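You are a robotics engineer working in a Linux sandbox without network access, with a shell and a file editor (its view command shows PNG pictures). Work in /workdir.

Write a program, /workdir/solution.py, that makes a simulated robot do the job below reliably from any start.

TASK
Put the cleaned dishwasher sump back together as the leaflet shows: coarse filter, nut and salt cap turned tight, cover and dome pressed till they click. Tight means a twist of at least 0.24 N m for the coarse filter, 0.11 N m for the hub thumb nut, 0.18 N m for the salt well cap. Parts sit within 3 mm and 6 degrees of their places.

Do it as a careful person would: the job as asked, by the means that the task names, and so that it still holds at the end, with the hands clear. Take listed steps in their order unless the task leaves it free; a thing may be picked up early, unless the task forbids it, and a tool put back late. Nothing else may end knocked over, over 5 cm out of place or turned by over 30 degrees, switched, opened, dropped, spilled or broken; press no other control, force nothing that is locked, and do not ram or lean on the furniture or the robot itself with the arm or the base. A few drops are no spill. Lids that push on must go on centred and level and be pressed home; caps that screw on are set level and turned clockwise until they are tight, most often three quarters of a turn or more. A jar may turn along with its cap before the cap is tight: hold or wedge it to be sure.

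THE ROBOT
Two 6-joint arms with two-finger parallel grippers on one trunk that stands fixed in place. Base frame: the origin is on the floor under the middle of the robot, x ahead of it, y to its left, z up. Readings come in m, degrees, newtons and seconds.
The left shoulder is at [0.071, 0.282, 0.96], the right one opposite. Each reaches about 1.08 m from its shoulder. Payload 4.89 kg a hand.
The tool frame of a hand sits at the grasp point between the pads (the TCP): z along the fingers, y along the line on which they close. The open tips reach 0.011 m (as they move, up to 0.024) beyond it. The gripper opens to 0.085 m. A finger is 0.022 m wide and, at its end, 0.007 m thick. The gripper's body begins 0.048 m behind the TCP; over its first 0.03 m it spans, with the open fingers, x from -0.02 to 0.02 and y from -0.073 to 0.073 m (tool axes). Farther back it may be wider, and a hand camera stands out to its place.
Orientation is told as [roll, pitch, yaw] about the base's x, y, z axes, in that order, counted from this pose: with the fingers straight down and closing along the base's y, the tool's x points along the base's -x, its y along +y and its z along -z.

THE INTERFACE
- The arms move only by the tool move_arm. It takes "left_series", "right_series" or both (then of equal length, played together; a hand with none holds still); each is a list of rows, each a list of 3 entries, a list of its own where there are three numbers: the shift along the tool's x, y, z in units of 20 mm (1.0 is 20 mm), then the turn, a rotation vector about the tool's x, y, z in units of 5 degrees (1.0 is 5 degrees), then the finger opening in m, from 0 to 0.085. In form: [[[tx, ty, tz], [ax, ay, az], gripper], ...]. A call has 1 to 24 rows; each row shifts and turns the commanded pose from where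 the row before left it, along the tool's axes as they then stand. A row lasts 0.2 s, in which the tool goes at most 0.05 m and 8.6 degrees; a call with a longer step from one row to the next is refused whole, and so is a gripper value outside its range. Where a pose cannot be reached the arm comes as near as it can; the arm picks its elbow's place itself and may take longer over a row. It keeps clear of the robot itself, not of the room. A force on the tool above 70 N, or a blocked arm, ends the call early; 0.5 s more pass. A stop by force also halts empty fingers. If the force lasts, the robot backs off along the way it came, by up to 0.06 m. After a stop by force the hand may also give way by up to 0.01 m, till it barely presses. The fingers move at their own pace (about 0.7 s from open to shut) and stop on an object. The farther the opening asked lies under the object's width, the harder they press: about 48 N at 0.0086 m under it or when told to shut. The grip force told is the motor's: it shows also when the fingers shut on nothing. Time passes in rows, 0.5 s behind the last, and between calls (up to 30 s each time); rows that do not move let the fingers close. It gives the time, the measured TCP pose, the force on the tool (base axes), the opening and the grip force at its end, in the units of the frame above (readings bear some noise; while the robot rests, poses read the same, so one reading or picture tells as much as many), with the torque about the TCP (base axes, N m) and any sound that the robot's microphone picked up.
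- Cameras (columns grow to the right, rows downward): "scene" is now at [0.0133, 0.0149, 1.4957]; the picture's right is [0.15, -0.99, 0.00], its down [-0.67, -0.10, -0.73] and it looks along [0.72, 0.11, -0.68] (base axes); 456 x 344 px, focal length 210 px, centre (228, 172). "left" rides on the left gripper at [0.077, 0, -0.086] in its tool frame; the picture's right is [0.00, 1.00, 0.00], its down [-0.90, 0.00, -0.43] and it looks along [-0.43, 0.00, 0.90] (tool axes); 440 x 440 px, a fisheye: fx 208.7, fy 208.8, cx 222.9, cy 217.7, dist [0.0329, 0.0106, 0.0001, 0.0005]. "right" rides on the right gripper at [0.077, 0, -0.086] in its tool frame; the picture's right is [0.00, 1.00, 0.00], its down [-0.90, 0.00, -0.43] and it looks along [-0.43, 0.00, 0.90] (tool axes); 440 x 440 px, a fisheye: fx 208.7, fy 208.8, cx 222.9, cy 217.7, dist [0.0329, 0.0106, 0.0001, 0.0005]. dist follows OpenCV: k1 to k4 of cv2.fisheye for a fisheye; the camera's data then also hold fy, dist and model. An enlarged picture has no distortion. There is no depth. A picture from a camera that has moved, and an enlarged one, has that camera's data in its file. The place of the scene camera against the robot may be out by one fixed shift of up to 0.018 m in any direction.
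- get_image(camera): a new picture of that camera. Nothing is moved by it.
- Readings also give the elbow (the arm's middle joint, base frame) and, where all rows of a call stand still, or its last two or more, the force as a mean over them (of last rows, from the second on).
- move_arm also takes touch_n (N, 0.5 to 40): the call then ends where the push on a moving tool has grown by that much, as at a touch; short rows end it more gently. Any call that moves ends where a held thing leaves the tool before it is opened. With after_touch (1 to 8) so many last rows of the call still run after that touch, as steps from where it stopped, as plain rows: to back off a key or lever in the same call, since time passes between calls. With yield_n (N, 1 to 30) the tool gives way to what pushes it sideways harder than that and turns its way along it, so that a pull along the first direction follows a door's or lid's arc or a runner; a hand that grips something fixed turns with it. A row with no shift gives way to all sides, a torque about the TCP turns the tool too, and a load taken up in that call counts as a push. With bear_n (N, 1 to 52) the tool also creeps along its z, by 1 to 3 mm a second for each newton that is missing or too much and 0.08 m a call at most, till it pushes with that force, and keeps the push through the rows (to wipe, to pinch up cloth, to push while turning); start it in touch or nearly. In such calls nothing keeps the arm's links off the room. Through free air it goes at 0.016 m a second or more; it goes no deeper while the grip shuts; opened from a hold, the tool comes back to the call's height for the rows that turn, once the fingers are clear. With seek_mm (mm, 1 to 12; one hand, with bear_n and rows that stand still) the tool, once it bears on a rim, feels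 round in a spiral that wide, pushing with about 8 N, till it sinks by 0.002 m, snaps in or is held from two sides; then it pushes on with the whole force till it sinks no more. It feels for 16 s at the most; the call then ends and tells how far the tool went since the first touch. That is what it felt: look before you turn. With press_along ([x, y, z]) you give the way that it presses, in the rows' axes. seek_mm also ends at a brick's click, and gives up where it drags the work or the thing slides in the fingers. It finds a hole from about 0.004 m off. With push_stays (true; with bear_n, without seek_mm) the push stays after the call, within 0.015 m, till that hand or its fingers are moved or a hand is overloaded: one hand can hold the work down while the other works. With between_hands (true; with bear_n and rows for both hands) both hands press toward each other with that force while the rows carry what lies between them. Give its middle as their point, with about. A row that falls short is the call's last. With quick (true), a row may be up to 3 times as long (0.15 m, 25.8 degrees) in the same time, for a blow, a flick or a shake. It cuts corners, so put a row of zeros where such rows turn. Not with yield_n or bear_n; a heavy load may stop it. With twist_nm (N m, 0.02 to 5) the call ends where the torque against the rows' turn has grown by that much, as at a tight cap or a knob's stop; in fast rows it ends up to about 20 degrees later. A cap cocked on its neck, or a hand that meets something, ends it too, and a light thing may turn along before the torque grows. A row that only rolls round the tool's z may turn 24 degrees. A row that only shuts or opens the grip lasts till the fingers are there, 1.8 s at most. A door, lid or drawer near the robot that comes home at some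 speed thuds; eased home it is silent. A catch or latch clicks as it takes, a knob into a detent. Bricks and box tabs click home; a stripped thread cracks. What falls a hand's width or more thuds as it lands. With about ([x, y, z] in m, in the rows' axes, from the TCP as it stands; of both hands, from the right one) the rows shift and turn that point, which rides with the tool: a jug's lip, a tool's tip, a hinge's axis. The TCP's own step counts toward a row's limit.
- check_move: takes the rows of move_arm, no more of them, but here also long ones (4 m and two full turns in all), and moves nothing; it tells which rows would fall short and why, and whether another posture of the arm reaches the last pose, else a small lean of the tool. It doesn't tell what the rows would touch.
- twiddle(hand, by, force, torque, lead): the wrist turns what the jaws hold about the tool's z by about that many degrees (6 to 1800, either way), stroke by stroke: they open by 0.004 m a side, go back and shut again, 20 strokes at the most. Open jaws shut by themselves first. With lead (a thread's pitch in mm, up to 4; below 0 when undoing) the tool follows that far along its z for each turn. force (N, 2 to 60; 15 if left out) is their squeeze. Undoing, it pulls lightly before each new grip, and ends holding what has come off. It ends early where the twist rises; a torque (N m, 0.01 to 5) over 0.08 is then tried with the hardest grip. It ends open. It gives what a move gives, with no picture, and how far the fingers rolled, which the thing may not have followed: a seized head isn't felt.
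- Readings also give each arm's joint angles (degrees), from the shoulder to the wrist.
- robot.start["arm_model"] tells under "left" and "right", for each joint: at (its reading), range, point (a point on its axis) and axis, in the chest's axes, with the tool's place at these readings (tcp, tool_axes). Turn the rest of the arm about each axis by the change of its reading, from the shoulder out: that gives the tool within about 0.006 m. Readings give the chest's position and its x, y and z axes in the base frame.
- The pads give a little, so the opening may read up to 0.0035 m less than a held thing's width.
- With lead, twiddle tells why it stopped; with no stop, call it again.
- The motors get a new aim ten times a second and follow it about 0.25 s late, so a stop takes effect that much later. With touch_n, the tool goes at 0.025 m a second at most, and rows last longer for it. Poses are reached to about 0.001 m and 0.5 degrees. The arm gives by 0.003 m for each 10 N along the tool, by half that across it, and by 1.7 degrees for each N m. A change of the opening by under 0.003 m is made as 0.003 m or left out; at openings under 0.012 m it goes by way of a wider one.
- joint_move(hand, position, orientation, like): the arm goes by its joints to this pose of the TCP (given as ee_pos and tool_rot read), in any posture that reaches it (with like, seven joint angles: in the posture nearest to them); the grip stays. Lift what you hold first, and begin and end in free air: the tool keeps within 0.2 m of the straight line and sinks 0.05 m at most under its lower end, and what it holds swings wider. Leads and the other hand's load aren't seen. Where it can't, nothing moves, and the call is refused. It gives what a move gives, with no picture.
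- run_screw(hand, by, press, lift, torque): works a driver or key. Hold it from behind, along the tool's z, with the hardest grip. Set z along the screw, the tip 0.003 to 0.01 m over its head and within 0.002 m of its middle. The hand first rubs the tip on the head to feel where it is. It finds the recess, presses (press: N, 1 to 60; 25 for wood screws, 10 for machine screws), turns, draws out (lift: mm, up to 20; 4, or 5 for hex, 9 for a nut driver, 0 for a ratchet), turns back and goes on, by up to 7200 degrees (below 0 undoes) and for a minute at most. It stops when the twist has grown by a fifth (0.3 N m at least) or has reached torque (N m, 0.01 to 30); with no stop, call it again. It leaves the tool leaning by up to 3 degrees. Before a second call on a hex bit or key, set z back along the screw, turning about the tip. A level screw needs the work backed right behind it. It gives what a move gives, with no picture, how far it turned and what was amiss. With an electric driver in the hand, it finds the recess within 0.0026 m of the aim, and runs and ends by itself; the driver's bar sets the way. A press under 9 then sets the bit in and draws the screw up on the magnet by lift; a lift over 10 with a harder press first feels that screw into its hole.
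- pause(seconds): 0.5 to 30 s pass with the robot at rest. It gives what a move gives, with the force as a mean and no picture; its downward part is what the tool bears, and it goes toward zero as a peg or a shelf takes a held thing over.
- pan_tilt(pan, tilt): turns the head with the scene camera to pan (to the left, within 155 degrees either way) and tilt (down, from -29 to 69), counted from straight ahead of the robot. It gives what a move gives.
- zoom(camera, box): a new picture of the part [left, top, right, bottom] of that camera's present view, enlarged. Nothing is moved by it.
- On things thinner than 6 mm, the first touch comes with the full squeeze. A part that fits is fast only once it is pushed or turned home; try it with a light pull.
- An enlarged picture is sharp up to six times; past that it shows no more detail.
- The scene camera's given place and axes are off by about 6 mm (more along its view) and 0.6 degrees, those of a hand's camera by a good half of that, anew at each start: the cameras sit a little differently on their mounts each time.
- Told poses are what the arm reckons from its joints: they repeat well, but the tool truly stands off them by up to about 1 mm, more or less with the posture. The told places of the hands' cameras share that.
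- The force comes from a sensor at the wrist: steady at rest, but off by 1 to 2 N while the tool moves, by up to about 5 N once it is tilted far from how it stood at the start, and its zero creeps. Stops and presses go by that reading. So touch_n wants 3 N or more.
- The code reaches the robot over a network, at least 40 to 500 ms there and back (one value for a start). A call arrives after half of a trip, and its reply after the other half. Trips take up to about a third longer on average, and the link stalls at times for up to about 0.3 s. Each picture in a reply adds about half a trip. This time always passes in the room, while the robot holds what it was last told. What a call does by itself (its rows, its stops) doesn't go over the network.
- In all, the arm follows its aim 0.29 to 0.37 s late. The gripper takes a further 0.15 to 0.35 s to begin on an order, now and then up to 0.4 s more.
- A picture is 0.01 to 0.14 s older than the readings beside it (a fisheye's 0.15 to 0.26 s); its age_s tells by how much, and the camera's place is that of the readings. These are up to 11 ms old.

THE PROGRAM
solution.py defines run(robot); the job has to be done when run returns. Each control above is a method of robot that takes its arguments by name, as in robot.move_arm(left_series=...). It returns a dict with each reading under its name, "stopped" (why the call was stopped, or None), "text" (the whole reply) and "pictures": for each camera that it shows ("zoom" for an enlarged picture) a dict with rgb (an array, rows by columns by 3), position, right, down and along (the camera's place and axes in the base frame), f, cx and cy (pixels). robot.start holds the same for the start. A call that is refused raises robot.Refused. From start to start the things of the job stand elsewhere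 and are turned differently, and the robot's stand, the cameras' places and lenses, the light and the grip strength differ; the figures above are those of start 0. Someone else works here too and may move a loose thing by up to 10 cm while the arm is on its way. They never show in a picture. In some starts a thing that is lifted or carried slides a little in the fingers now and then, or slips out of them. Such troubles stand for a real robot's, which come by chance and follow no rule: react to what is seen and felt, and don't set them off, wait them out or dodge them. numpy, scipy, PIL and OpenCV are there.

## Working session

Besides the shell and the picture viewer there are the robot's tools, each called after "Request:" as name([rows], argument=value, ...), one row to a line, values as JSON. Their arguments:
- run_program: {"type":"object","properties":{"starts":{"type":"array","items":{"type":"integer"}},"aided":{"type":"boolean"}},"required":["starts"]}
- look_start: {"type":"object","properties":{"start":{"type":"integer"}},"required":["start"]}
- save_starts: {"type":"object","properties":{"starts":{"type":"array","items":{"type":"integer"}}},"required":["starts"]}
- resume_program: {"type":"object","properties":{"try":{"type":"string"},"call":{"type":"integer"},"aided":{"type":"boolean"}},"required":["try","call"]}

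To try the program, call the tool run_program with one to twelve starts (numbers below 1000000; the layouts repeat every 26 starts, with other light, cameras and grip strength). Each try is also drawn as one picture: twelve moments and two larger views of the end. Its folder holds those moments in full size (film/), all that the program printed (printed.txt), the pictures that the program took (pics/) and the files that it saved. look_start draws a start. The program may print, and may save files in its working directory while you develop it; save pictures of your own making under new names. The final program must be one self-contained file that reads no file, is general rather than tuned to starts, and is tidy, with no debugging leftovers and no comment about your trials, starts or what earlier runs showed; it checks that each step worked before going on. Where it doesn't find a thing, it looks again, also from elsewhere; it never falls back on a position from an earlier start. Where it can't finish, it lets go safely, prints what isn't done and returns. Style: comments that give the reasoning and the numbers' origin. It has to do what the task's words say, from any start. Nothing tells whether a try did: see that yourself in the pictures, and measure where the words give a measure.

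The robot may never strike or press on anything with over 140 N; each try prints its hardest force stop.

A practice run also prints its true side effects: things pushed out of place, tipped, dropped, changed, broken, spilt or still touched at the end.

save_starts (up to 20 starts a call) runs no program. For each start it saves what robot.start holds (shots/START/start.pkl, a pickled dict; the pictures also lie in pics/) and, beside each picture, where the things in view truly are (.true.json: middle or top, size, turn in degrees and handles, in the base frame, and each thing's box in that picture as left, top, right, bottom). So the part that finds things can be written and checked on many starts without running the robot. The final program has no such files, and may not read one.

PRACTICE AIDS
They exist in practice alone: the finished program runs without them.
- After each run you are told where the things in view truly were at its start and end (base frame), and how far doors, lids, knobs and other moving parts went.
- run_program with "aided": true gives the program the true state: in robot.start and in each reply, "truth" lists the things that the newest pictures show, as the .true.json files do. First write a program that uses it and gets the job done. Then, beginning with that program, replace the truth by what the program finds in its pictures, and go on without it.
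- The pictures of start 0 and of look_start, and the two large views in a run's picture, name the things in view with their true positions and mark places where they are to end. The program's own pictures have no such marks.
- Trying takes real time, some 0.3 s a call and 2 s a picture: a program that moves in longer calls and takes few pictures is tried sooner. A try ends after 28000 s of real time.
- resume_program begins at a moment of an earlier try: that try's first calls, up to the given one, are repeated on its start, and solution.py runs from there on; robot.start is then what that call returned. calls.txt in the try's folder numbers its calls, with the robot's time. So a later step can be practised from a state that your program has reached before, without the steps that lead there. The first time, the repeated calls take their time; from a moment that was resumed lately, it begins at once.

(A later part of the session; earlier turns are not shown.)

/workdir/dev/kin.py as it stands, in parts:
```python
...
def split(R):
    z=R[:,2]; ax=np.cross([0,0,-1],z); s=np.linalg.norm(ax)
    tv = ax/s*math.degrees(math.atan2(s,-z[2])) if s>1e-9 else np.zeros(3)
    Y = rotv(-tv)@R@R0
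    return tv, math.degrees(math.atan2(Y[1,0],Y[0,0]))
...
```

```bash
cd /workdir; cat > tools/mv.py <<'E'
import sys,re
run,a,b=sys.argv[1],int(sys.argv[2]),int(sys.argv[3]); step=int(sys.argv[4]) if len(sys.argv)>4 else 1
k=0
for l in open(f'/workdir/runs/{run}/moves.txt'):
    n=int(l.split()[0])
    if a<=n<=b:
        if k%step==0:
            l=re.sub(r" j \[.*?\]","",l); l=re.sub(r"(left|right) joints allow[^|]*\|?","",l); l=l.replace('move_arm ','').replace("'",'').replace(', ',' ')
            print(l.rstrip()[:210])
        k+=1
E
python tools/mv.py 024_start4 595 640; ls -la --time-style=full-iso runs/024_start*/trace.txt runs/024_start*/film.png | cut -c25-
```

```text
595 left 2 {} pos [0.7794 0.1494 0.9079] rot [0.1 -51.9 -15.5] F [2.8 0.3 -0.1] M [-0.02 0.22 -0.13] gap 0.0524 17.5
596 left 2 {} pos [0.7795 0.1495 0.9079] rot [-0.2 -51.4 -15.3] F [2.2 0.4 0.3] M [-0.01 0.23 -0.11] gap 0.0524 17.4
597 left 2 {touch_n: 5.0} pos [0.7793 0.1496 0.8983] rot [-0.2 -51.4 -15.3] F [2.5 0.1 0.9] M [0.04 0.31 -0.08] gap 0.0524 17.9
598 left 24 {touch_n: 5.0} pos [0.7797 0.1496 0.8521] rot [-0.5 -51.9 -15.0] F [2.6 0.3 0.0] M [0.0 0.22 -0.12] gap 0.0524 18.3
599 left 6 {touch_n: 5.0} pos [0.7796 0.1498 0.8462] rot [0.1 -51.6 -15.5] F [2.4 0.5 1.1] M [-0.01 0.27 -0.08] gap 0.0524 18.1 stopped in row 5 (left hand): the force on the tool changed by as much as was aske
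600 left 5 {} pos [0.7796 0.1498 0.8462] rot [0.1 -51.6 -15.5] F [2.3 0.3 0.9] M [0.03 0.26 -0.08] gap 0.0624 0.1
601 left 4 {} pos [0.7796 0.1497 0.8557] rot [0.1 -51.6 -15.5] F [2.9 0.0 -0.5] M [-0.01 0.17 -0.09] gap 0.0624 0.0
602 left 6 {} pos [0.7796 0.1499 0.909] rot [0.1 -51.6 -15.5] F [2.6 0.4 -0.3] M [-0.04 0.16 -0.14] gap 0.0624 0.0
603 left 14 {} pos [0.786 0.2005 0.9198] rot [-19.8 -4.3 46.8] F [1.0 -1.1 -0.7] M [0.13 0.1 0.0] gap 0.0624 0.0
605 left 15 {} pos [0.7999 0.2308 0.8979] rot [23.6 15.1 113.4] F [-0.8 -0.9 -0.4] M [0.15 -0.05 0.04] gap 0.0624 0.1
607 left 8 {} pos [0.7885 0.1471 0.9075] rot [0.0 0.2 105.2] F [-0.1 -1.4 0.1] M [0.22 -0.01 -0.02] gap 0.0624 0.1
609 left 2 {} pos [0.7874 0.147 0.9062] rot [0.0 -0.3 104.7] F [-0.1 -0.7 0.1] M [0.11 -0.03 0.0] gap 0.0624 0.0
610 left 2 {} pos [0.7874 0.1472 0.9061] rot [0.1 0.2 105.2] F [-0.1 -0.5 0.0] M [0.1 -0.03 0.01] gap 0.0624 0.1
611 left 2 {} pos [0.7875 0.1471 0.9074] rot [0.0 0.2 105.2] F [-0.3 -0.7 -0.1] M [0.12 -0.05 0.01] gap 0.0624 0.1
612 left 16 {touch_n: 4} pos [0.7875 0.147 0.8306] rot [0.0 -0.3 104.7] F [0.0 -0.9 0.4] M [0.14 0.01 0.0] gap 0.0624 0.0
613 left 2 {} pos [0.7875 0.1472 0.8305] rot [0.0 0.2 104.7] F [-0.5 -0.9 0.7] M [0.14 -0.07 0.01] gap 0.0624 0.0
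614 left 3 {} pos [0.7874 0.1471 0.8305] rot [0.0 0.2 104.7] F [-0.1 -1.1 0.5] M [0.16 -0.01 0.02] gap 0.0624 0.0
615 left 5 {} pos [0.788 0.1473 0.8309] rot [0.0 0.2 104.7] F [-0.2 -1.0 0.5] M [0.17 -0.04 -0.04] gap 0.0521 18.3
616 left 24 {twist_nm: 0.15 bear_n: 4} pos [0.7878 0.1474 0.8292] rot [0.0 -0.1 -4.8] F [-1.4 -0.2 6.0] M [0.11 0.04 0.04] gap 0.0521 18.0
617 left 24 {twist_nm: 0.15 bear_n: 4} pos [0.7879 0.1478 0.8278] rot [0.0 0.4 -81.8] F [-0.4 -1.1 1.4] M [0.23 -0.01 -0.03] gap 0.0516 17.2 stopped in row 18 (left hand): the torque grew by the amount asked; t
618 left 10 {twist_nm: 0.15 bear_n: 4} pos [0.788 0.1475 0.8277] rot [0.0 0.1 -85.5] F [0.3 -1.7 0.4] M [0.16 -0.03 -0.53] gap 0.0516 17.0 stopped in row 3 (left hand): the torque grew by the amount asked; the 
619 left 9 {twist_nm: 0.15 bear_n: 4} pos [0.788 0.1476 0.8275] rot [0.0 0.2 -86.7] F [-0.2 -1.6 0.3] M [0.23 -0.07 -0.51] gap 0.0521 18.1 stopped in row 2 (left hand): the torque grew by the amount asked; the 
620 left 9 {twist_nm: 0.15 bear_n: 4} pos [0.788 0.1475 0.8274] rot [0.0 0.2 -87.3] F [0.0 -1.2 -0.3] M [0.19 -0.02 -0.46] gap 0.0521 17.7 stopped in row 2 (left hand): the torque grew by the amount asked; the 
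621 left 9 {twist_nm: 0.15 bear_n: 4} pos [0.788 0.1474 0.8273] rot [0.0 0.1 -88.1] F [0.2 -1.5 0.0] M [0.19 -0.03 -0.43] gap 0.0521 18.0 stopped in row 2 (left hand): the torque grew by the amount asked; the c
622 left 9 {twist_nm: 0.15 bear_n: 4} pos [0.7879 0.1471 0.8268] rot [0.0 0.1 -89.1] F [-0.1 -1.2 0.3] M [0.16 -0.04 -0.41] gap 0.0521 18.6 stopped in row 2 (left hand): the torque grew by the amount asked; the
623 left 9 {twist_nm: 0.15 bear_n: 4} pos [0.7879 0.1471 0.8267] rot [0.0 0.1 -90.0] F [0.7 -1.1 -0.1] M [0.13 0.04 -0.41] gap 0.0524 18.9 stopped in row 3 (left hand): the torque grew by the amount asked; the 
624 left 9 {twist_nm: 0.15 bear_n: 4} pos [0.7878 0.147 0.8264] rot [0.1 0.1 -91.1] F [0.2 -1.1 -0.3] M [0.15 -0.02 -0.56] gap 0.0524 19.3 stopped in row 3 (left hand): the torque grew by the amount asked; the 
625 left 8 {twist_nm: 0.15 bear_n: 4} pos [0.7878 0.1469 0.8261] rot [0.1 0.1 -92.2] F [0.1 -1.1 0.1] M [0.14 0.0 -0.57] gap 0.0524 19.6 stopped in row 3 (left hand): the torque grew by the amount asked; the co
626 left 8 {twist_nm: 0.15 bear_n: 4} pos [0.7879 0.1469 0.8259] rot [0.1 0.1 -92.6] F [-1.7 -0.7 1.7] M [0.12 -0.22 -0.04] gap 0.0524 20.0 stopped in row 2 (left hand): the torque grew by the amount asked; the
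627 left 8 {twist_nm: 0.15 bear_n: 4} pos [0.7878 0.1468 0.8258] rot [0.1 0.1 -95.0] F [0.4 -1.7 0.0] M [0.21 0.04 -0.04] gap 0.0524 19.7 stopped in row 3 (left hand): the torque grew by the amount asked; the c
628 left 8 {twist_nm: 0.15 bear_n: 4} pos [0.7878 0.1468 0.8256] rot [0.1 0.1 -98.0] F [-0.4 -0.5 0.9] M [0.07 -0.01 -0.44] gap 0.0524 18.8 stopped in row 3 (left hand): the torque grew by the amount asked; the
629 left 7 {twist_nm: 0.15 bear_n: 4} pos [0.7877 0.1469 0.8256] rot [0.1 0.1 -99.0] F [-1.3 -1.0 2.4] M [0.2 0.37 -0.46] gap 0.0524 19.1 stopped in row 2 (left hand): the torque grew by the amount asked; the c
630 left 7 {twist_nm: 0.15 bear_n: 4} pos [0.7876 0.1468 0.8255] rot [0.1 0.2 -100.3] F [0.3 -0.7 1.5] M [0.17 0.36 -0.5] gap 0.0521 18.1 stopped in row 3 (left hand): the torque grew by the amount asked; the c
631 left 6 {twist_nm: 0.15 bear_n: 4} pos [0.7876 0.1469 0.8255] rot [0.1 0.2 -101.0] F [0.3 -0.8 1.1] M [0.16 0.4 -0.33] gap 0.0521 18.1 stopped in row 2 (left hand): the torque grew by the amount asked; the c
632 left 6 {twist_nm: 0.15 bear_n: 4} pos [0.7876 0.1469 0.8254] rot [0.1 0.2 -101.7] F [-0.3 -0.3 -0.3] M [0.01 -0.55 -0.02] gap 0.0516 16.5 stopped in row 3 (left hand): the torque grew by the amount asked; t
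633 left 6 {twist_nm: 0.15 bear_n: 4} pos [0.7876 0.1469 0.8253] rot [0.1 0.2 -104.2] F [-1.4 -0.6 2.3] M [0.16 0.21 -0.02] gap 0.0516 16.6 stopped in row 3 (left hand): the torque grew by the amount asked; the
634 left 6 {twist_nm: 0.15 bear_n: 4} pos [0.7876 0.1469 0.8251] rot [0.1 0.2 -107.2] F [-0.1 -1.4 -0.5] M [0.03 -0.48 -0.16] gap 0.0516 17.1 stopped in row 3 (left hand): the torque grew by the amount asked; t
635 left 5 {twist_nm: 0.15 bear_n: 4} pos [0.7877 0.1467 0.8249] rot [0.1 0.2 -108.7] F [-0.4 -0.5 0.1] M [0.11 -0.06 -0.51] gap 0.0516 17.9 stopped in row 2 (left hand): the torque grew by the amount asked; th
636 left 5 {twist_nm: 0.15 bear_n: 4} pos [0.7877 0.1468 0.8249] rot [0.1 0.2 -109.4] F [-0.2 -0.4 0.1] M [0.11 -0.05 -0.45] gap 0.0521 17.2 stopped in row 3 (left hand): the torque grew by the amount asked; th
637 left 5 {twist_nm: 0.15 bear_n: 4} pos [0.7876 0.1466 0.8247] rot [0.1 0.2 -110.1] F [-0.2 -1.0 0.6] M [0.15 -0.03 -0.44] gap 0.0521 17.8 stopped in row 3 (left hand): the torque grew by the amount asked; th
638 left 4 {twist_nm: 0.15 bear_n: 4} pos [0.7876 0.1467 0.8246] rot [0.2 0.2 -110.7] F [-0.2 -0.7 0.3] M [0.15 -0.08 -0.41] gap 0.0521 17.9 stopped in row 2 (left hand): the torque grew by the amount asked; th
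639 left 4 {twist_nm: 0.15 bear_n: 4} pos [0.7876 0.1465 0.8245] rot [0.1 0.2 -111.5] F [-0.2 -0.9 0.4] M [0.12 -0.02 -0.41] gap 0.0521 18.0 stopped in row 2 (left hand): the torque grew by the amount asked; th
640 left 4 {twist_nm: 0.15 bear_n: 4} pos [0.7875 0.1468 0.8242] rot [0.2 0.2 -112.6] F [0.8 -0.4 -0.5] M [0.12 -0.03 -0.44] gap 0.0521 19.1 stopped in row 2 (left hand): the torque grew by the amount asked; th
 1141257 1970-01-01 00:00:00.000000000 +0000 runs/024_start0/film.png
   17781 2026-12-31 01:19:48.406313560 +0000 runs/024_start0/trace.txt
 1104403 1970-01-01 00:00:00.000000000 +0000 runs/024_start3/film.png
   19429 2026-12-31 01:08:37.702285271 +0000 runs/024_start3/trace.txt
 1046448 1970-01-01 00:00:00.000000000 +0000 runs/024_start4/film.png
   17739 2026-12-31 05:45:10.218985116 +0000 runs/024_start4/trace.txt
```

```bash
cd /workdir && grep -E "^(617|618) " runs/024_start4/moves.txt | cut -c230-; python tools/mv.py 024_start4 641 720 4 | cut -c1-150; grep -v "  found" runs/024_start0/trace.txt | sed -n '/===== fine/,$p' | cut -c1-190 | head -60
```

```text
eft hand): the torque grew by the amount asked; the commanded pose is now the measured one left joints allow a turn about the tool's z of: [100.0, -240.0] | stopped in row 18 (left hand): the torque grew by the amount asked; the commanded pose is now the measured one
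 hand): the torque grew by the amount asked; the commanded pose is now the measured one left joints allow a turn about the tool's z of: [100.0, -240.0] | stopped in row 3 (left hand): the torque grew by the amount asked; the commanded pose is now the measured one
641 left 4 {twist_nm: 0.15 bear_n: 4} pos [0.7875 0.1465 0.8241] rot [0.0 0.2 -113.2] F [-0.4 -0.6 0.1] M [0.1 0.0 -0.53] gap 0.0524 18.3 stopped in r
645 left 3 {twist_nm: 0.15 bear_n: 4} pos [0.7878 0.147 0.8236] rot [0.1 0.2 -116.5] F [0.8 -1.4 -0.3] M [0.2 -0.32 -0.32] gap 0.0524 19.1 stopped in 
649 left 24 {} pos [0.7876 0.1469 0.8462] rot [0.2 0.1 60.5] F [-0.3 -1.2 -0.2] M [0.19 -0.03 0.01] gap 0.0621 0.2
653 left 2 {} pos [0.7882 0.1476 0.8469] rot [0.2 0.2 105.2] F [-0.7 -1.3 0.0] M [0.18 -0.09 0.0] gap 0.0621 0.0
657 left 24 {twist_nm: 0.15 bear_n: 4} pos [0.7882 0.1471 0.8467] rot [0.3 0.2 102.7] F [1.2 -3.3 0.4] M [0.01 0.22 -0.04] gap 0.0524 17.8 stopped in 
661 left 24 {twist_nm: 0.15 bear_n: 4} pos [0.7879 0.1473 0.8456] rot [0.0 0.2 93.0] F [-0.3 -1.5 0.8] M [0.21 -0.05 -0.42] gap 0.0524 18.6 stopped in
665 left 24 {twist_nm: 0.15 bear_n: 4} pos [0.788 0.1471 0.845] rot [0.0 0.3 89.7] F [-0.1 -1.6 -0.1] M [0.23 -0.03 -0.51] gap 0.0529 18.0 stopped in 
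669 left 24 {twist_nm: 0.15 bear_n: 4} pos [0.7879 0.1468 0.8445] rot [0.1 -0.1 83.9] F [0.6 -1.8 0.0] M [0.24 -0.09 -0.03] gap 0.0529 18.8 stopped in
673 left 24 {twist_nm: 0.15 bear_n: 4} pos [0.7878 0.1469 0.8437] rot [0.0 -0.1 71.5] F [-0.4 -0.5 0.0] M [0.14 -0.12 -0.5] gap 0.0521 17.5 stopped in
677 left 24 {twist_nm: 0.15 bear_n: 4} pos [0.7874 0.1466 0.8429] rot [-0.1 0.0 68.1] F [-0.4 -1.4 -0.2] M [0.2 -0.05 -0.42] gap 0.0524 19.4 stopped i
681 left 24 {twist_nm: 0.15 bear_n: 4} pos [0.7874 0.146 0.8425] rot [0.1 0.0 64.4] F [-1.4 -2.8 0.3] M [0.16 -0.12 -0.03] gap 0.0529 19.9 stopped in 
685 left 24 {twist_nm: 0.15 bear_n: 4} pos [0.7875 0.1469 0.8409] rot [-0.2 0.1 49.9] F [-1.7 -2.6 0.2] M [0.25 0.06 -0.56] gap 0.0521 19.7 stopped in
689 left 24 {twist_nm: 0.15 bear_n: 4} pos [0.7875 0.1471 0.8404] rot [-0.3 -0.1 46.5] F [-0.6 -2.1 0.4] M [0.3 -0.04 -0.42] gap 0.0524 20.0 stopped i
693 left 24 {twist_nm: 0.15 bear_n: 4} pos [0.7878 0.1473 0.8398] rot [-0.2 0.0 42.9] F [0.5 -1.5 0.2] M [0.32 0.02 -0.06] gap 0.0529 20.8 stopped in 
697 left 24 {twist_nm: 0.15 bear_n: 4} pos [0.7882 0.1476 0.8389] rot [-0.3 -0.1 32.5] F [-0.2 -1.4 0.5] M [0.15 -0.15 -0.03] gap 0.0521 18.2 stopped 
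701 left 24 {twist_nm: 0.15 bear_n: 4} pos [0.7878 0.1475 0.8383] rot [-0.2 0.0 25.0] F [-0.6 -1.2 0.7] M [0.22 -0.1 -0.49] gap 0.0524 18.6 stopped in
705 left 24 {twist_nm: 0.15 bear_n: 4} pos [0.7875 0.1475 0.8376] rot [-0.3 -0.1 21.3] F [-0.7 -1.4 0.0] M [0.22 -0.11 -0.59] gap 0.0529 20.6 stopped 
709 left 24 {twist_nm: 0.15 bear_n: 4} pos [0.7887 0.1477 0.8373] rot [-0.4 -0.2 16.2] F [2.2 -1.3 -0.2] M [-0.11 -0.26 -0.01] gap 0.0529 20.4 stopped
713 left 24 {twist_nm: 0.15 bear_n: 4} pos [0.7883 0.1477 0.8361] rot [-0.1 -0.2 4.0] F [0.0 -1.1 -0.5] M [0.14 -0.04 -0.56] gap 0.0521 18.7 stopped i
717 left 24 {twist_nm: 0.15 bear_n: 4} pos [0.7881 0.1475 0.8358] rot [0.0 -0.1 0.5] F [-0.3 -0.7 -0.5] M [0.16 -0.05 -0.44] gap 0.0524 19.2 stopped i
[451 932s v92 c120] ===== fine filter
[455 937s v94 c123] inspect fine filter False [730.63 398.8  749.58] yaw 2.7 tilt 0.1  truth-err [ 1.65 79.85  0.73] ttilt 0  [0.02, 0.02, 0.16, 0.17, 0.2, 0.15, 0.21, 0.23, 0.25, 0.23, 0.21
[463 953s v98 c128] inspect fine filter True [729.29 318.98 749.52] yaw 0.9 tilt 0.2  truth-err [0.19 0.07 0.67] ttilt 0  [0.7, 0.71, 0.71, 0.33, 0.4, 0.36, 0.31, 0.3, 0.57, 0.41, 0.38, 0.38
[463 953s v98 c129] carry left 1.5 pitch 16 w51 c1.2 tipz 57.0 seat
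[475 977s v99 c129]   picked, corrected by [0.13 0.13 0.57] gap 0.0507 18.5 [0.75]
[478 981s v100 c130]   in hand [-0.07 -0.25 -0.27] [ 0.32 -0.14 -0.08]  truth-err [-0.58  0.59  1.45] ttilt 1 [0.68, 0.68, 0.7, 0.57]
[479 981s v101 c130]   pan True [906.52  90.05 749.59] yaw 85.9 tilt 0.0 [0.66]
[486 996s v101 c130]   lowered, short 1.0 F [ 0.6 -3.   1.1]
[493 1010s v103 c133] inspect fine filter True [952.42  68.96 757.9 ] yaw -19.1 tilt 0.1  truth-err [ 0.37 -0.04  1.05] ttilt 0 beside 0.4 above 0.3 deg 0.1 [0.72, 0.73, 0.72, 0.48, 0.44, 0.
[493 1010s v103 c133] ===== coarse filter
[497 1020s v105 c136] inspect coarse filter True [934.27 438.66 769.63] yaw 32.9 tilt 83.1  truth-err [ 0.09 -0.2   0.82] ttilt 83  [0.69, 0.7, 0.71, 0.7, 0.7, 0.34, 0.37, 0.33, 0.38, 0.37, 
[497 1020s v105 c141] carry left 3.5 pitch 83 w52 c3.3 tipz 54.4 [694.85 344.7  769.53] yaw 44.9 tilt 83.0
[511 1051s v106 c141]   picked, corrected by [-0.35  0.61  1.42] gap 0.0525 18.5 [0.64]
[514 1055s v107 c142]   in hand [ 0.01  0.28 -0.1 ] [ 0.08 -0.3  -0.17]  truth-err [-0.33 -0.61  2.32] ttilt 83 [0.67, 0.68, 0.68, 0.57]
[520 1066s v107 c142]   lowered, short 1.4 F [ 0.8 -0.8  0.8]
[527 1078s v109 c145] inspect coarse filter True [700.42 339.39 769.26] yaw 42.4 tilt 83.2  truth-err [ 0.69  0.03 -0.6 ] ttilt 83  [0.58, 0.25, 0.59, 0.59, 0.38, 0.48, 0.36, 0.35, 0.33, 0.3
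[527 1078s v109 c146] carry left 3.1 pitch 24 w52 c1.8 tipz 51.6 seat
[540 1103s v110 c146]   picked, corrected by [-0.01  0.48  0.37] gap 0.0525 17.9 [0.76]
[544 1111s v111 c146]   in hand [ 0.27 -0.28 -0.72] [ 0.22  0.43 -0.1 ]  truth-err [-0.33  0.42  1.14] ttilt 0 [0.7, 0.7, 0.62, 0.6]
[545 1111s v112 c146]   pan True [906.56  89.99 749.59] yaw 85.8 tilt 0.0 [0.7]
[552 1125s v112 c146]   lowered, short 3.6 F [ 1.1 -3.1  0.6]
[559 1138s v114 c150] inspect coarse filter True [951.14  68.11 776.53] yaw -19.1 tilt 0.7  truth-err [-0.42 -0.98  0.38] ttilt 0 beside 0.8 above 2.4 deg 0.7 [0.56, 0.55, 0.27, 0.26, 0.37, 
[559 1138s v114 c150] stroke left pitch 24 w52 c1.7 tipz 49.8 (np.float64(300.0), 90.0)
[562 1149s v115 c150]   pan True [905.94  90.16 749.59] yaw 85.9 tilt 0.0 [0.69]
[813 1446s v115 c151] screwed True
[817 1453s v117 c155] inspect coarse filter True [951.54  66.66 759.82] yaw -7.7 tilt 1.9  truth-err [ -0.25  -1.18 -13.35] ttilt 0 beside 0.9 above -14.3 deg 1.9 [0.46, 0.42, 0.34, 0.35, 0.
[817 1453s v117 c155] stroke left pitch 24 w52 c1.7 tipz 49.8 (np.float64(300.0), 90.0)
[819 1460s v118 c155]   pan True [905.79  90.06 749.59] yaw 85.9 tilt 0.0 [0.68]
[827 1476s v118 c155] screwed True
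[831 1483s v120 c158] inspect coarse filter True [952.07  68.16 774.27] yaw 85.9 tilt 0.6  truth-err [-0.3  -0.85  1.12] ttilt 0 beside 0.5 above 0.2 deg 0.6 [0.54, 0.46, 0.35, 0.32, 0.29, 0
[831 1483s v120 c158] ===== feed pipe
[835 1493s v122 c160] inspect feed pipe True [ 914.73 -130.44  749.74] yaw -16.9 tilt 0.1  truth-err [-0.32 -0.5   0.84] ttilt 0  [0.66, 0.68, 0.67, 0.68, 0.66, 0.22, 0.19, 0.24, 0.32, 0.4, 
[835 1493s v122 c162] carry right 1.2 pitch 8 w24 c1.0 tipz 60.3 seat
[850 1527s v123 c162]   picked, corrected by [ 1.09  0.75 -0.07] gap 0.0237 18.2 [0.81]
[853 1530s v124 c163]   in hand [-0.7  -0.55  0.26] [ 0.41 -0.35 -0.06]  truth-err [1.05 0.77 0.29] ttilt 1 [0.76, 0.77, 0.77, 0.54]
[854 1530s v125 c163]   pan False [905.79  90.06 749.59] yaw 85.9 tilt 0.0 [0.38, 0.32]
[854 1530s v125 c163] TROUBLE the pan is no longer where it was
[857 1536s v126 c164]   in hand [-1.17 -0.65  0.44] [ 0.46 -0.59 -0.07]  truth-err [ 1.79  0.79 -0.01] ttilt 1 [0.78, 0.78, 0.79, 0.79]
[863 1547s v126 c164]   lowered, short -0.8 F [-0.4 -0.7  3.8]
[872 1561s v128 c166] inspect feed pipe True [ 915.39 -129.48  749.4 ] yaw 15.0 tilt 0.1  truth-err [1.34 0.51 0.5 ] ttilt 0  [0.73, 0.73, 0.26, 0.25, 0.21, 0.19, 0.2, 0.38, 0.32, 0.38, 0.25
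[872 1561s v128 c168] carry right 1.0 pitch 8 w24 c1.0 tipz 60.3 seat
[884 1586s v129 c168]   picked, corrected by [-0.41 -0.07 -0.08] gap 0.0233 18.3 [0.8]
[887 1589s v130 c169]   in hand [-0.61  0.93  0.11] [-0.62 -0.19  0.09]  truth-err [1.25 0.47 0.13] ttilt 1 [0.78, 0.78, 0.78, 0.61]
[888 1589s v131 c169]   pan False [905.79  90.06 749.59] yaw 85.9 tilt 0.0 [0.33, 0.31]
[888 1589s v131 c169] TROUBLE the pan is no longer where it was
[888 1589s v131 c169] Traceback (most recent call last):
  File "solution.py", line 2012, in run
    try: job.install(p)
         ~~~~~~~~~~~^^^
  File "solution.py", line 1969, in g
    try: r=f(self,*a,**k)
           ~^^^^^^^^^^^^^
  File "solution.py", line 1674, in install
    self.carry(part, plan_carry(self.scene, part, grasps))
    ~~~~~~~~~~^^^^^^^^^^^^^^^^^^^^^^^^^^^^^^^^^^^^^^^^^^^^
  File "solution.py", line 1969, in g
    try: r=f(self,*a,**k)
           ~^^^^^^^^^^^^^
  File "solution.py", line 1687, in carry
    self.put(arm, part, grasp, carry.end.best_tool(arm, carry.index), carry.end)
```

```bash
cd /workdir && grep -E "turn|small" runs/014_start4/printed.txt | cut -c1-200 | head -30
```

```text
(no output)
```

```bash
cd /workdir && cut -c1-170 runs/014_start4/printed.txt | grep -v "^     \[" | sed -n 5,34p; python tools/mv.py 024_start0 563 580 | cut -c1-150;  python tools/mv.py 024_start0 806 827 | cut -c1-150
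```

```text
steady [(0.5, 1.7), (0.14, 0.0), (0.14, 0.0), (0.1, 0.0)]
steady [(0.24, 1.7), (0.1, 0.0), (0.0, 0.0), (0.0, 0.0)]
steady [(0.14, 0.0), (0.1, 0.0), (0.1, 0.0), (0.0, 0.0)]
steady [(0.35, 3.0), (0.0, 0.0), (0.0, 0.0), (0.0, 1.7)]
right [-2.06 -0.04 -3.85 -2.19 11.21 -1.17] [ 0.03 -0.03] pan [835.32 127.78 748.82] -89.92149801605684 8 8.67080443
steady [(0.46, 2.5), (0.1, 0.0), (0.0, 0.0), (0.0, 0.0)]
steady [(0.3, 0.0), (0.1, 0.0), (0.1, 0.0), (0.1, 0.0)]
steady [(0.14, 1.7), (0.0, 0.0), (0.0, 0.0), (0.0, 0.0)]
steady [(0.1, 1.7), (0.0, 0.0), (0.1, 0.0), (0.1, 0.0)]
steady [(0.35, 2.5), (0.0, 0.0), (0.0, 0.0), (0.1, 0.0)]
left [-3.84  5.43 -9.31 -1.51  2.45 -2.71] [ 0. -0.] pan [834.31 128.88 749.06] -89.75156402037315 13 13.333080048000001
steady [(1.05, 0.0), (0.1, 0.0), (0.1, 0.0), (0.1, 0.0)]
steady [(0.17, 0.0), (0.0, 0.0), (0.0, 0.0), (0.0, 0.0)]
steady [(0.24, 2.5), (0.0, 0.0), (0.0, 0.0), (0.0, 0.0)]
steady [(0.32, 0.0), (0.0, 0.0), (0.0, 0.0), (0.0, 0.0)]
steady [(0.3, 0.0), (0.0, 0.0), (0.0, 0.0), (0.0, 0.0)]
steady [(0.45, 1.7), (0.14, 0.0), (0.1, 0.0), (0.1, 0.0)]
board [818.78 129.25 749.1 ] 0.050791999927433135 19 37.317879764999994
check valve (array([624.02, 425.27, 759.45]), 0)
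pump cover (array([895.34, 412.13, 761.03]), 3)
sump sieve (array([784.98, 393.98, 762.08]), 0)
fine filter (array([713.21, 174.98, 778.92]), 84)
coarse filter (array([814.79, 523.58, 774.2 ]), 89)
feed pipe (array([1035.43,  102.99,  754.43]), 92)
salt seal (array([974.83, -94.27, 753.04]), 0)
float (array([ 775.85, -175.81,  760.51]), 1)
salt well cap (array([ 864.75, -241.66,  763.42]), 0)
float dome (array([747.75, -75.4 , 770.48]), 7)
bearing ring (array([673.28, -35.76, 753.29]), 0)
spray arm (array([669.21, 128.72, 756.61]), 0)
563 left 2 {} pos [0.9507 0.0677 0.9022] rot [0.2 -24.0 25.7] F [2.0 -3.1 -1.4] M [0.47 0.21 0.23] gap 0.0625 0.1
564 left 2 {} pos [0.9496 0.0687 0.9018] rot [-0.3 -24.2 26.3] F [2.4 -2.8 -0.8] M [0.41 0.3 0.23] gap 0.0625 0.1
565 left 2 {} pos [0.9501 0.0675 0.9032] rot [-0.2 -23.7 25.8] F [1.8 -3.6 -1.9] M [0.54 0.17 0.25] gap 0.0625 0.0
566 left 12 {touch_n: 4} pos [0.9505 0.0677 0.8454] rot [0.3 -24.3 25.6] F [1.8 -3.4 0.1] M [0.48 0.27 0.25] gap 0.0625 0.1
567 left 2 {} pos [0.9504 0.0688 0.8451] rot [-0.3 -24.2 26.2] F [2.0 -2.8 -1.1] M [0.42 0.23 0.22] gap 0.0625 0.0
568 left 2 {} pos [0.9507 0.0678 0.8451] rot [0.4 -23.8 26.0] F [1.5 -3.7 -0.9] M [0.55 0.18 0.25] gap 0.0625 0.0
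569 left 2 {} pos [0.9498 0.0678 0.8449] rot [-0.3 -24.2 25.8] F [1.9 -3.6 -1.0] M [0.53 0.23 0.26] gap 0.0625 0.1
570 left 3 {} pos [0.9498 0.0678 0.845] rot [-0.3 -24.2 25.7] F [1.9 -3.8 -0.9] M [0.54 0.23 0.26] gap 0.0625 0.1
571 left 5 {} pos [0.9497 0.0677 0.8451] rot [-0.3 -24.2 25.8] F [1.9 -3.7 -0.8] M [0.53 0.24 0.28] gap 0.0522 18.4
572 left 20 {twist_nm: 0.15 bear_n: 4} pos [0.9511 0.0711 0.8434] rot [0.2 -23.7 -64.0] F [2.0 -0.6 3.5] M [0.42 -0.19 0.14] gap 0.0522 17.7
573 left 2 {} pos [0.9511 0.0712 0.8434] rot [0.2 -23.9 -64.0] F [3.0 -1.1 1.9] M [0.62 -0.18 0.11] gap 0.0522 18.0
574 left 5 {} pos [0.9503 0.0703 0.8426] rot [-0.4 -23.8 -63.8] F [0.3 -2.7 0.8] M [0.4 0.11 0.08] gap 0.0622 0.1
575 left 13 {} pos [0.9503 0.0681 0.8433] rot [-0.1 -24.0 25.7] F [2.1 -3.8 -1.5] M [0.55 0.23 0.26] gap 0.0622 0.1
576 left 3 {} pos [0.9503 0.0682 0.8434] rot [-0.1 -24.0 25.7] F [2.0 -3.5 -1.4] M [0.52 0.22 0.24] gap 0.0622 0.1
577 left 5 {} pos [0.9504 0.068 0.8436] rot [-0.2 -24.0 25.7] F [0.7 -3.3 -1.1] M [0.48 0.16 0.26] gap 0.0525 18.2
578 left 20 {twist_nm: 0.15 bear_n: 4} pos [0.9515 0.0706 0.8419] rot [0.5 -24.0 -64.3] F [1.1 -0.8 4.2] M [0.47 -0.11 0.12] gap 0.0525 17.7
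579 left 2 {} pos [0.9515 0.0706 0.8419] rot [0.5 -23.9 -64.3] F [3.2 -0.7 0.5] M [0.45 -0.18 0.11] gap 0.0525 17.9
580 left 5 {} pos [0.9504 0.0692 0.8416] rot [0.0 -23.8 -64.1] F [0.1 -2.2 0.6] M [0.34 0.07 0.08] gap 0.0622 0.1
806 left 2 {} pos [0.9496 0.0682 0.8419] rot [0.1 -24.1 26.0] F [1.7 -3.9 -0.8] M [0.56 0.2 0.26] gap 0.0633 0.0
807 left 3 {} pos [0.9495 0.0682 0.8418] rot [0.1 -24.1 26.0] F [1.7 -3.8 -0.9] M [0.55 0.2 0.26] gap 0.0633 0.0
808 left 5 {} pos [0.9498 0.0675 0.8421] rot [-0.4 -24.1 26.2] F [0.0 -5.2 -0.2] M [0.17 0.12 0.43] gap 0.0522 18.4
809 left 4 {} pos [0.9505 0.0681 0.8421] rot [0.0 -23.8 23.4] F [7.5 -7.3 -1.5] M [0.48 0.15 0.57] gap 0.0522 17.9
810 left 4 {} pos [0.9505 0.0683 0.842] rot [0.0 -24.2 20.5] F [6.1 -7.6 -0.5] M [0.14 -0.05 0.57] gap 0.0522 18.0
811 left 4 {} pos [0.9502 0.0684 0.842] rot [-0.1 -24.0 18.0] F [6.2 -7.7 -0.3] M [0.53 0.08 0.91] gap 0.0525 18.7
812 left 5 {} pos [0.9502 0.0683 0.842] rot [-0.1 -24.0 18.0] F [1.4 -2.8 -0.9] M [0.42 0.16 0.2] gap 0.0625 0.1
813 left 7 {} pos [0.9492 0.0687 0.9013] rot [-0.1 -24.0 17.0] F [1.1 -3.5 -0.2] M [0.49 0.16 0.23] gap 0.0625 0.1
814 left 7 {} pos [0.9694 0.0974 0.9234] rot [-12.5 -11.4 12.0] F [0.7 -2.0 -0.8] M [0.28 0.1 0.08] gap 0.0625 0.0
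816 left 18 {} pos [0.9428 0.1652 0.8799] rot [11.5 30.3 107.9] F [-0.3 -1.4 1.0] M [0.26 -0.02 0.05] gap 0.0625 0.1
818 left 17 {} pos [0.9502 0.068 0.9027] rot [-0.2 -23.7 26.3] F [1.2 -3.4 -1.7] M [0.52 0.1 0.23] gap 0.0625 0.1
820 left 2 {} pos [0.9501 0.0679 0.9016] rot [0.2 -24.3 25.6] F [1.7 -2.9 -0.6] M [0.44 0.22 0.22] gap 0.0625 0.1
821 left 2 {} pos [0.9502 0.068 0.9025] rot [-0.2 -23.7 25.8] F [2.4 -3.2 -0.7] M [0.46 0.29 0.23] gap 0.0625 0.0
822 left 2 {} pos [0.95 0.068 0.9016] rot [0.1 -24.2 26.0] F [1.5 -3.3 -0.9] M [0.49 0.17 0.23] gap 0.0625 0.0
823 left 15 {touch_n: 4} pos [0.95 0.0682 0.8283] rot [0.1 -24.2 26.0] F [2.3 -3.8 -0.2] M [0.53 0.3 0.3] gap 0.0625 0.1
824 left 3 {} pos [0.95 0.0682 0.8286] rot [0.1 -24.2 26.0] F [2.4 -3.9 -0.2] M [0.53 0.32 0.3] gap 0.0625 0.0
825 left 5 {} pos [0.9501 0.0678 0.8288] rot [0.0 -24.2 25.8] F [0.9 -3.4 0.6] M [0.39 0.25 0.46] gap 0.0522 18.2
826 left 5 {} pos [0.9501 0.0679 0.8288] rot [0.0 -24.2 25.7] F [2.1 -3.6 0.0] M [0.5 0.29 0.28] gap 0.0629 0.1
827 left 7 {} pos [0.9504 0.0686 0.8884] rot [0.0 -24.2 25.7] F [1.3 -3.0 -1.5] M [0.47 0.11 0.21] gap 0.0629 0.0
```

```bash
cd /workdir && grep -v "  found" runs/024_start3/trace.txt | grep -vE "in hand|picked|pan False|no longer" | cut -c1-170 | head -75
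```

```text
[17 40s v8 c9] right mount [ 0.74  3.06  0.92  0.58  6.76 -1.61] pan [834.73  28.22 749.51] yaw -89.9 tilt 0.0
[23 58s v11 c18] screen [-557.76  398.95  628.  ] yaw 156.0 tilt 20.0
[35 93s v16 c22] left mount [ 0.59 -0.14 -4.26 -4.43 -3.24 -4.74] pan [833.7   28.7  748.76] yaw -89.8 tilt 0.0
[47 111s v22 c54] ===== check valve
[51 148s v24 c56] inspect check valve True [669.88 214.06 748.59] yaw -23.1 tilt 0.0  truth-err [-1.12 -0.94  0.19] ttilt 0  [0.77, 0.76, 0.77]
[51 148s v24 c59] carry right 2.2 pitch 8 w11 c1.8 tipz 16.2 seat
[80 203s v28 c61]   lowered, short 0.6 F [0.1 0.2 0.4]
[87 216s v30 c64] inspect check valve True [671.14 213.76 748.98] yaw 36.6 tilt 0.0  truth-err [ 0.14 -1.24  0.58] ttilt 0  [0.75, 0.77, 0.76]
[87 216s v30 c66] carry right 2.0 pitch 8 w11 c1.8 tipz 16.2 seat
[102 244s v31 c66] TROUBLE the right arm did not get through (stopped in row 5 (right hand): the held thing left the tool; the commanded pose is now the measured one)
[107 254s v33 c68] inspect check valve True [757.32 144.57 799.17] yaw -92.1 tilt 113.6  truth-err [-0.54 -1.11  0.92] ttilt 113 beside 36.6 above 11.5 deg 113.6 [0.09, 0
[107 254s v33 c79] TROUBLE no grasp brings the check valve to its seat
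[111 272s v35 c81] inspect check valve True [757.84 144.23 798.41] yaw -91.0 tilt 113.8  truth-err [ 0.11 -1.44  0.13] ttilt 113 beside 35.8 above 10.8 deg 113.8 [0.7, 0.
[111 272s v35 c91] TROUBLE no grasp brings the check valve to its seat
[115 289s v37 c93] inspect check valve True [757.92 144.31 798.72] yaw -82.4 tilt 114.0  truth-err [ 0.22 -1.35  0.41] ttilt 113 beside 35.8 above 11.0 deg 114.0 [0.66, 0
[115 289s v37 c103] TROUBLE no grasp brings the check valve to its seat
[115 289s v37 c103] TROUBLE check valve: no grasp brings the check valve to its seat
[115 289s v37 c103] ===== pump cover
[119 306s v39 c105] inspect pump cover True [641.95 395.61 748.95] yaw -3.2 tilt 0.1  truth-err [ 0.94 -1.39 -0.3 ] ttilt 0  [0.76, 0.67, 0.75]
[119 306s v39 c106] carry right 2.7 pitch 24 w39 c1.7 tipz 8.4 seat
[146 357s v43 c108]   lowered, short 0.4 F [1.3 0.1 1.1]
[153 372s v45 c111] inspect pump cover True [641.87 395.14 749.06] yaw 56.5 tilt 0.0  truth-err [ 0.87 -0.87 -0.19] ttilt 0  [0.75, 0.76, 0.76]
[153 372s v45 c112] carry right 2.6 pitch 24 w39 c1.7 tipz 8.4 seat
[181 425s v49 c114]   lowered, short 0.3 F [1.3 1.  0. ]
[188 438s v51 c118] inspect pump cover True [641.46 394.54 749.07] yaw -96.5 tilt 0.1  truth-err [ 0.46 -1.47 -0.18] ttilt 0  [0.73, 0.75, 0.73, 0.18, 0.16, 0.76, 0.74, 0
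[188 438s v51 c119] carry right 2.6 pitch 24 w39 c1.7 tipz 8.4 seat
[215 490s v55 c121]   lowered, short 0.0 F [ 1.1 -0.1  0.7]
[222 504s v57 c124] inspect pump cover True [641.2  394.42 748.84] yaw 10.3 tilt 0.1  truth-err [ 0.19 -0.59 -0.41] ttilt 0  [0.73, 0.74, 0.72, 0.74, 0.72, 0.74, 0.72, 0.
[222 504s v57 c126] carry right 2.6 pitch 24 w39 c1.7 tipz 8.4 seat
[250 557s v61 c127]   lowered, short 0.3 F [0.3 0.2 0.8]
[257 571s v63 c130] inspect pump cover True [640.97 393.44 749.2 ] yaw 55.1 tilt 0.0  truth-err [-0.03 -1.56 -0.05] ttilt 0  [0.76, 0.77, 0.76]
[257 571s v63 c131] carry right 2.5 pitch 24 w39 c1.7 tipz 8.4 seat
[284 622s v67 c133]   lowered, short -0.1 F [0.9 0.6 1. ]
[287 628s v67 c133] ===== sump sieve
[291 634s v69 c134] inspect sump sieve True [785.53 293.2  748.48] yaw -89.8 tilt 0.3  truth-err [ 0.5  -1.85 -0.42] ttilt 0  [0.78, 0.78, 0.77]
[291 634s v69 c135] carry left 1.2 pitch 0 w11 c0.9 tipz 14.0 seat
[305 662s v70 c135] TROUBLE the sump sieve is not in the fingers
[311 672s v72 c136] inspect sump sieve True [784.73 293.09 748.16] yaw -89.5 tilt 0.2  truth-err [-1.27 -0.88 -0.74] ttilt 0  [0.83, 0.52, 0.83]
[311 672s v72 c137] carry left 1.0 pitch 0 w11 c0.9 tipz 14.0 seat
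[338 714s v76 c139]   lowered, short 0.0 F [-0.3  0.9  0.8]
[345 725s v78 c140] inspect sump sieve True [784.83 292.53 748.08] yaw -89.6 tilt 0.2  truth-err [-1.17 -1.43 -0.82] ttilt 0  [0.84, 0.84, 0.83]
[345 725s v78 c140] carry left 1.0 pitch 0 w11 c0.9 tipz 14.0 seat
[372 766s v82 c142]   lowered, short 0.3 F [-0.2  0.3  1. ]
[379 778s v84 c144] inspect sump sieve True [784.93 293.3  747.99] yaw -89.4 tilt 0.2  truth-err [-1.06 -0.65 -0.91] ttilt 0  [0.81, 0.8, 0.79]
[379 778s v84 c145] carry left 1.0 pitch 0 w11 c0.9 tipz 14.0 seat
[406 820s v88 c147]   lowered, short 0.4 F [-0.5  0.4  1.6]
[413 832s v90 c148] inspect sump sieve True [785.53 293.03 747.99] yaw -90.1 tilt 0.2  truth-err [-1.5  -0.93 -0.91] ttilt 0  [0.81, 0.81, 0.8]
[413 832s v90 c149] carry left 1.0 pitch 0 w11 c0.9 tipz 14.0 seat
[440 874s v94 c151]   lowered, short 0.2 F [0.  0.5 0.6]
[443 879s v94 c151] ===== fine filter
[447 886s v96 c154] inspect fine filter True [640.71 297.7  748.5 ] yaw -120.7 tilt 0.1  truth-err [-1.34 -1.28 -0.35] ttilt 0  [0.74, 0.73, 0.73, 0.4, 0.42, 0.36, 0.3, 0
[447 886s v96 c157] carry right 1.3 pitch 8 w51 c1.0 tipz 56.3 seat
[464 921s v99 c158]   pan True [834.8   28.6  748.76] yaw -90.3 tilt 0.0 [0.54]
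[470 935s v99 c158]   lowered, short 1.5 F [ 0.2 -0.1  0.7]
[477 948s v101 c161] inspect fine filter True [788.46  46.5  757.1 ] yaw 0.3 tilt 0.1  truth-err [ 0.53 -1.49  0.25] ttilt 0 beside 0.8 above 0.3 deg 0.1 [0.67, 0.66, 0.6
[477 948s v101 c161] ===== coarse filter
[481 957s v103 c163] inspect coarse filter True [924.75 332.98 768.86] yaw -92.5 tilt 82.9  truth-err [-0.28 -1.58  0.18] ttilt 83  [0.75, 0.75]
[481 957s v103 c165] carry left 5.5 pitch 65 w52 c3.6 tipz 57.7 seat
[508 1014s v107 c168]   lowered, short 0.2 F [-0.1  0.9  0. ]
[515 1025s v109 c171] inspect coarse filter True [927.46 332.29 768.95] yaw -93.1 tilt 83.0  truth-err [-0.61 -2.28 -0.79] ttilt 83  [0.73, 0.7, 0.73, 0.73, 0.74, 0.73, 0
[515 1025s v109 c172] carry left 5.4 pitch 65 w52 c3.6 tipz 57.7 seat
[541 1077s v113 c175]   lowered, short -0.3 F [0.1 0.9 0.1]
[548 1088s v115 c178] inspect coarse filter True [928.2  332.58 768.3 ] yaw -93.4 tilt 83.0  truth-err [-1.1  -1.99 -1.48] ttilt 83  [0.73, 0.73, 0.73, 0.73, 0.5, 0.46, 0
[548 1088s v115 c180] carry left 5.4 pitch 65 w52 c3.6 tipz 57.7 seat
[577 1144s v119 c183]   lowered, short -0.2 F [-0.2  0.9  1.1]
[584 1156s v121 c186] inspect coarse filter True [931.93 333.15 768.95] yaw -91.6 tilt 83.5  truth-err [-0.71 -1.44 -1.11] ttilt 83  [0.69, 0.69, 0.69, 0.7, 0.69, 0.69, 0
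[584 1156s v121 c188] carry left 5.3 pitch 65 w52 c3.6 tipz 57.7 seat
[612 1211s v125 c190]   lowered, short -0.6 F [-0.3  0.8  0.5]
[619 1223s v127 c193] inspect coarse filter True [934.04 333.09 768.87] yaw 93.8 tilt 83.4  truth-err [-1.51 -1.5  -1.12] ttilt 83  [0.69, 0.68, 0.68, 0.69, 0.66, 0.36, 0
[619 1223s v127 c195] carry left 5.3 pitch 65 w52 c3.6 tipz 57.7 seat
[645 1275s v131 c198]   lowered, short -0.3 F [0.  1.1 1.1]
[648 1281s v131 c198] ===== feed pipe
[652 1289s v133 c199] inspect feed pipe True [ 933.13 -292.43  747.99] yaw 12.4 tilt 0.1  truth-err [-1.89 -1.47 -0.91] ttilt 0  [0.77, 0.74, 0.77]
[652 1289s v133 c200] carry right 4.2 pitch 42 w24 c3.0 tipz 65.2 seat
[668 1321s v136 c201]   pan True [834.88  28.01 748.76] yaw -89.8 tilt 0.0 [0.59]
```

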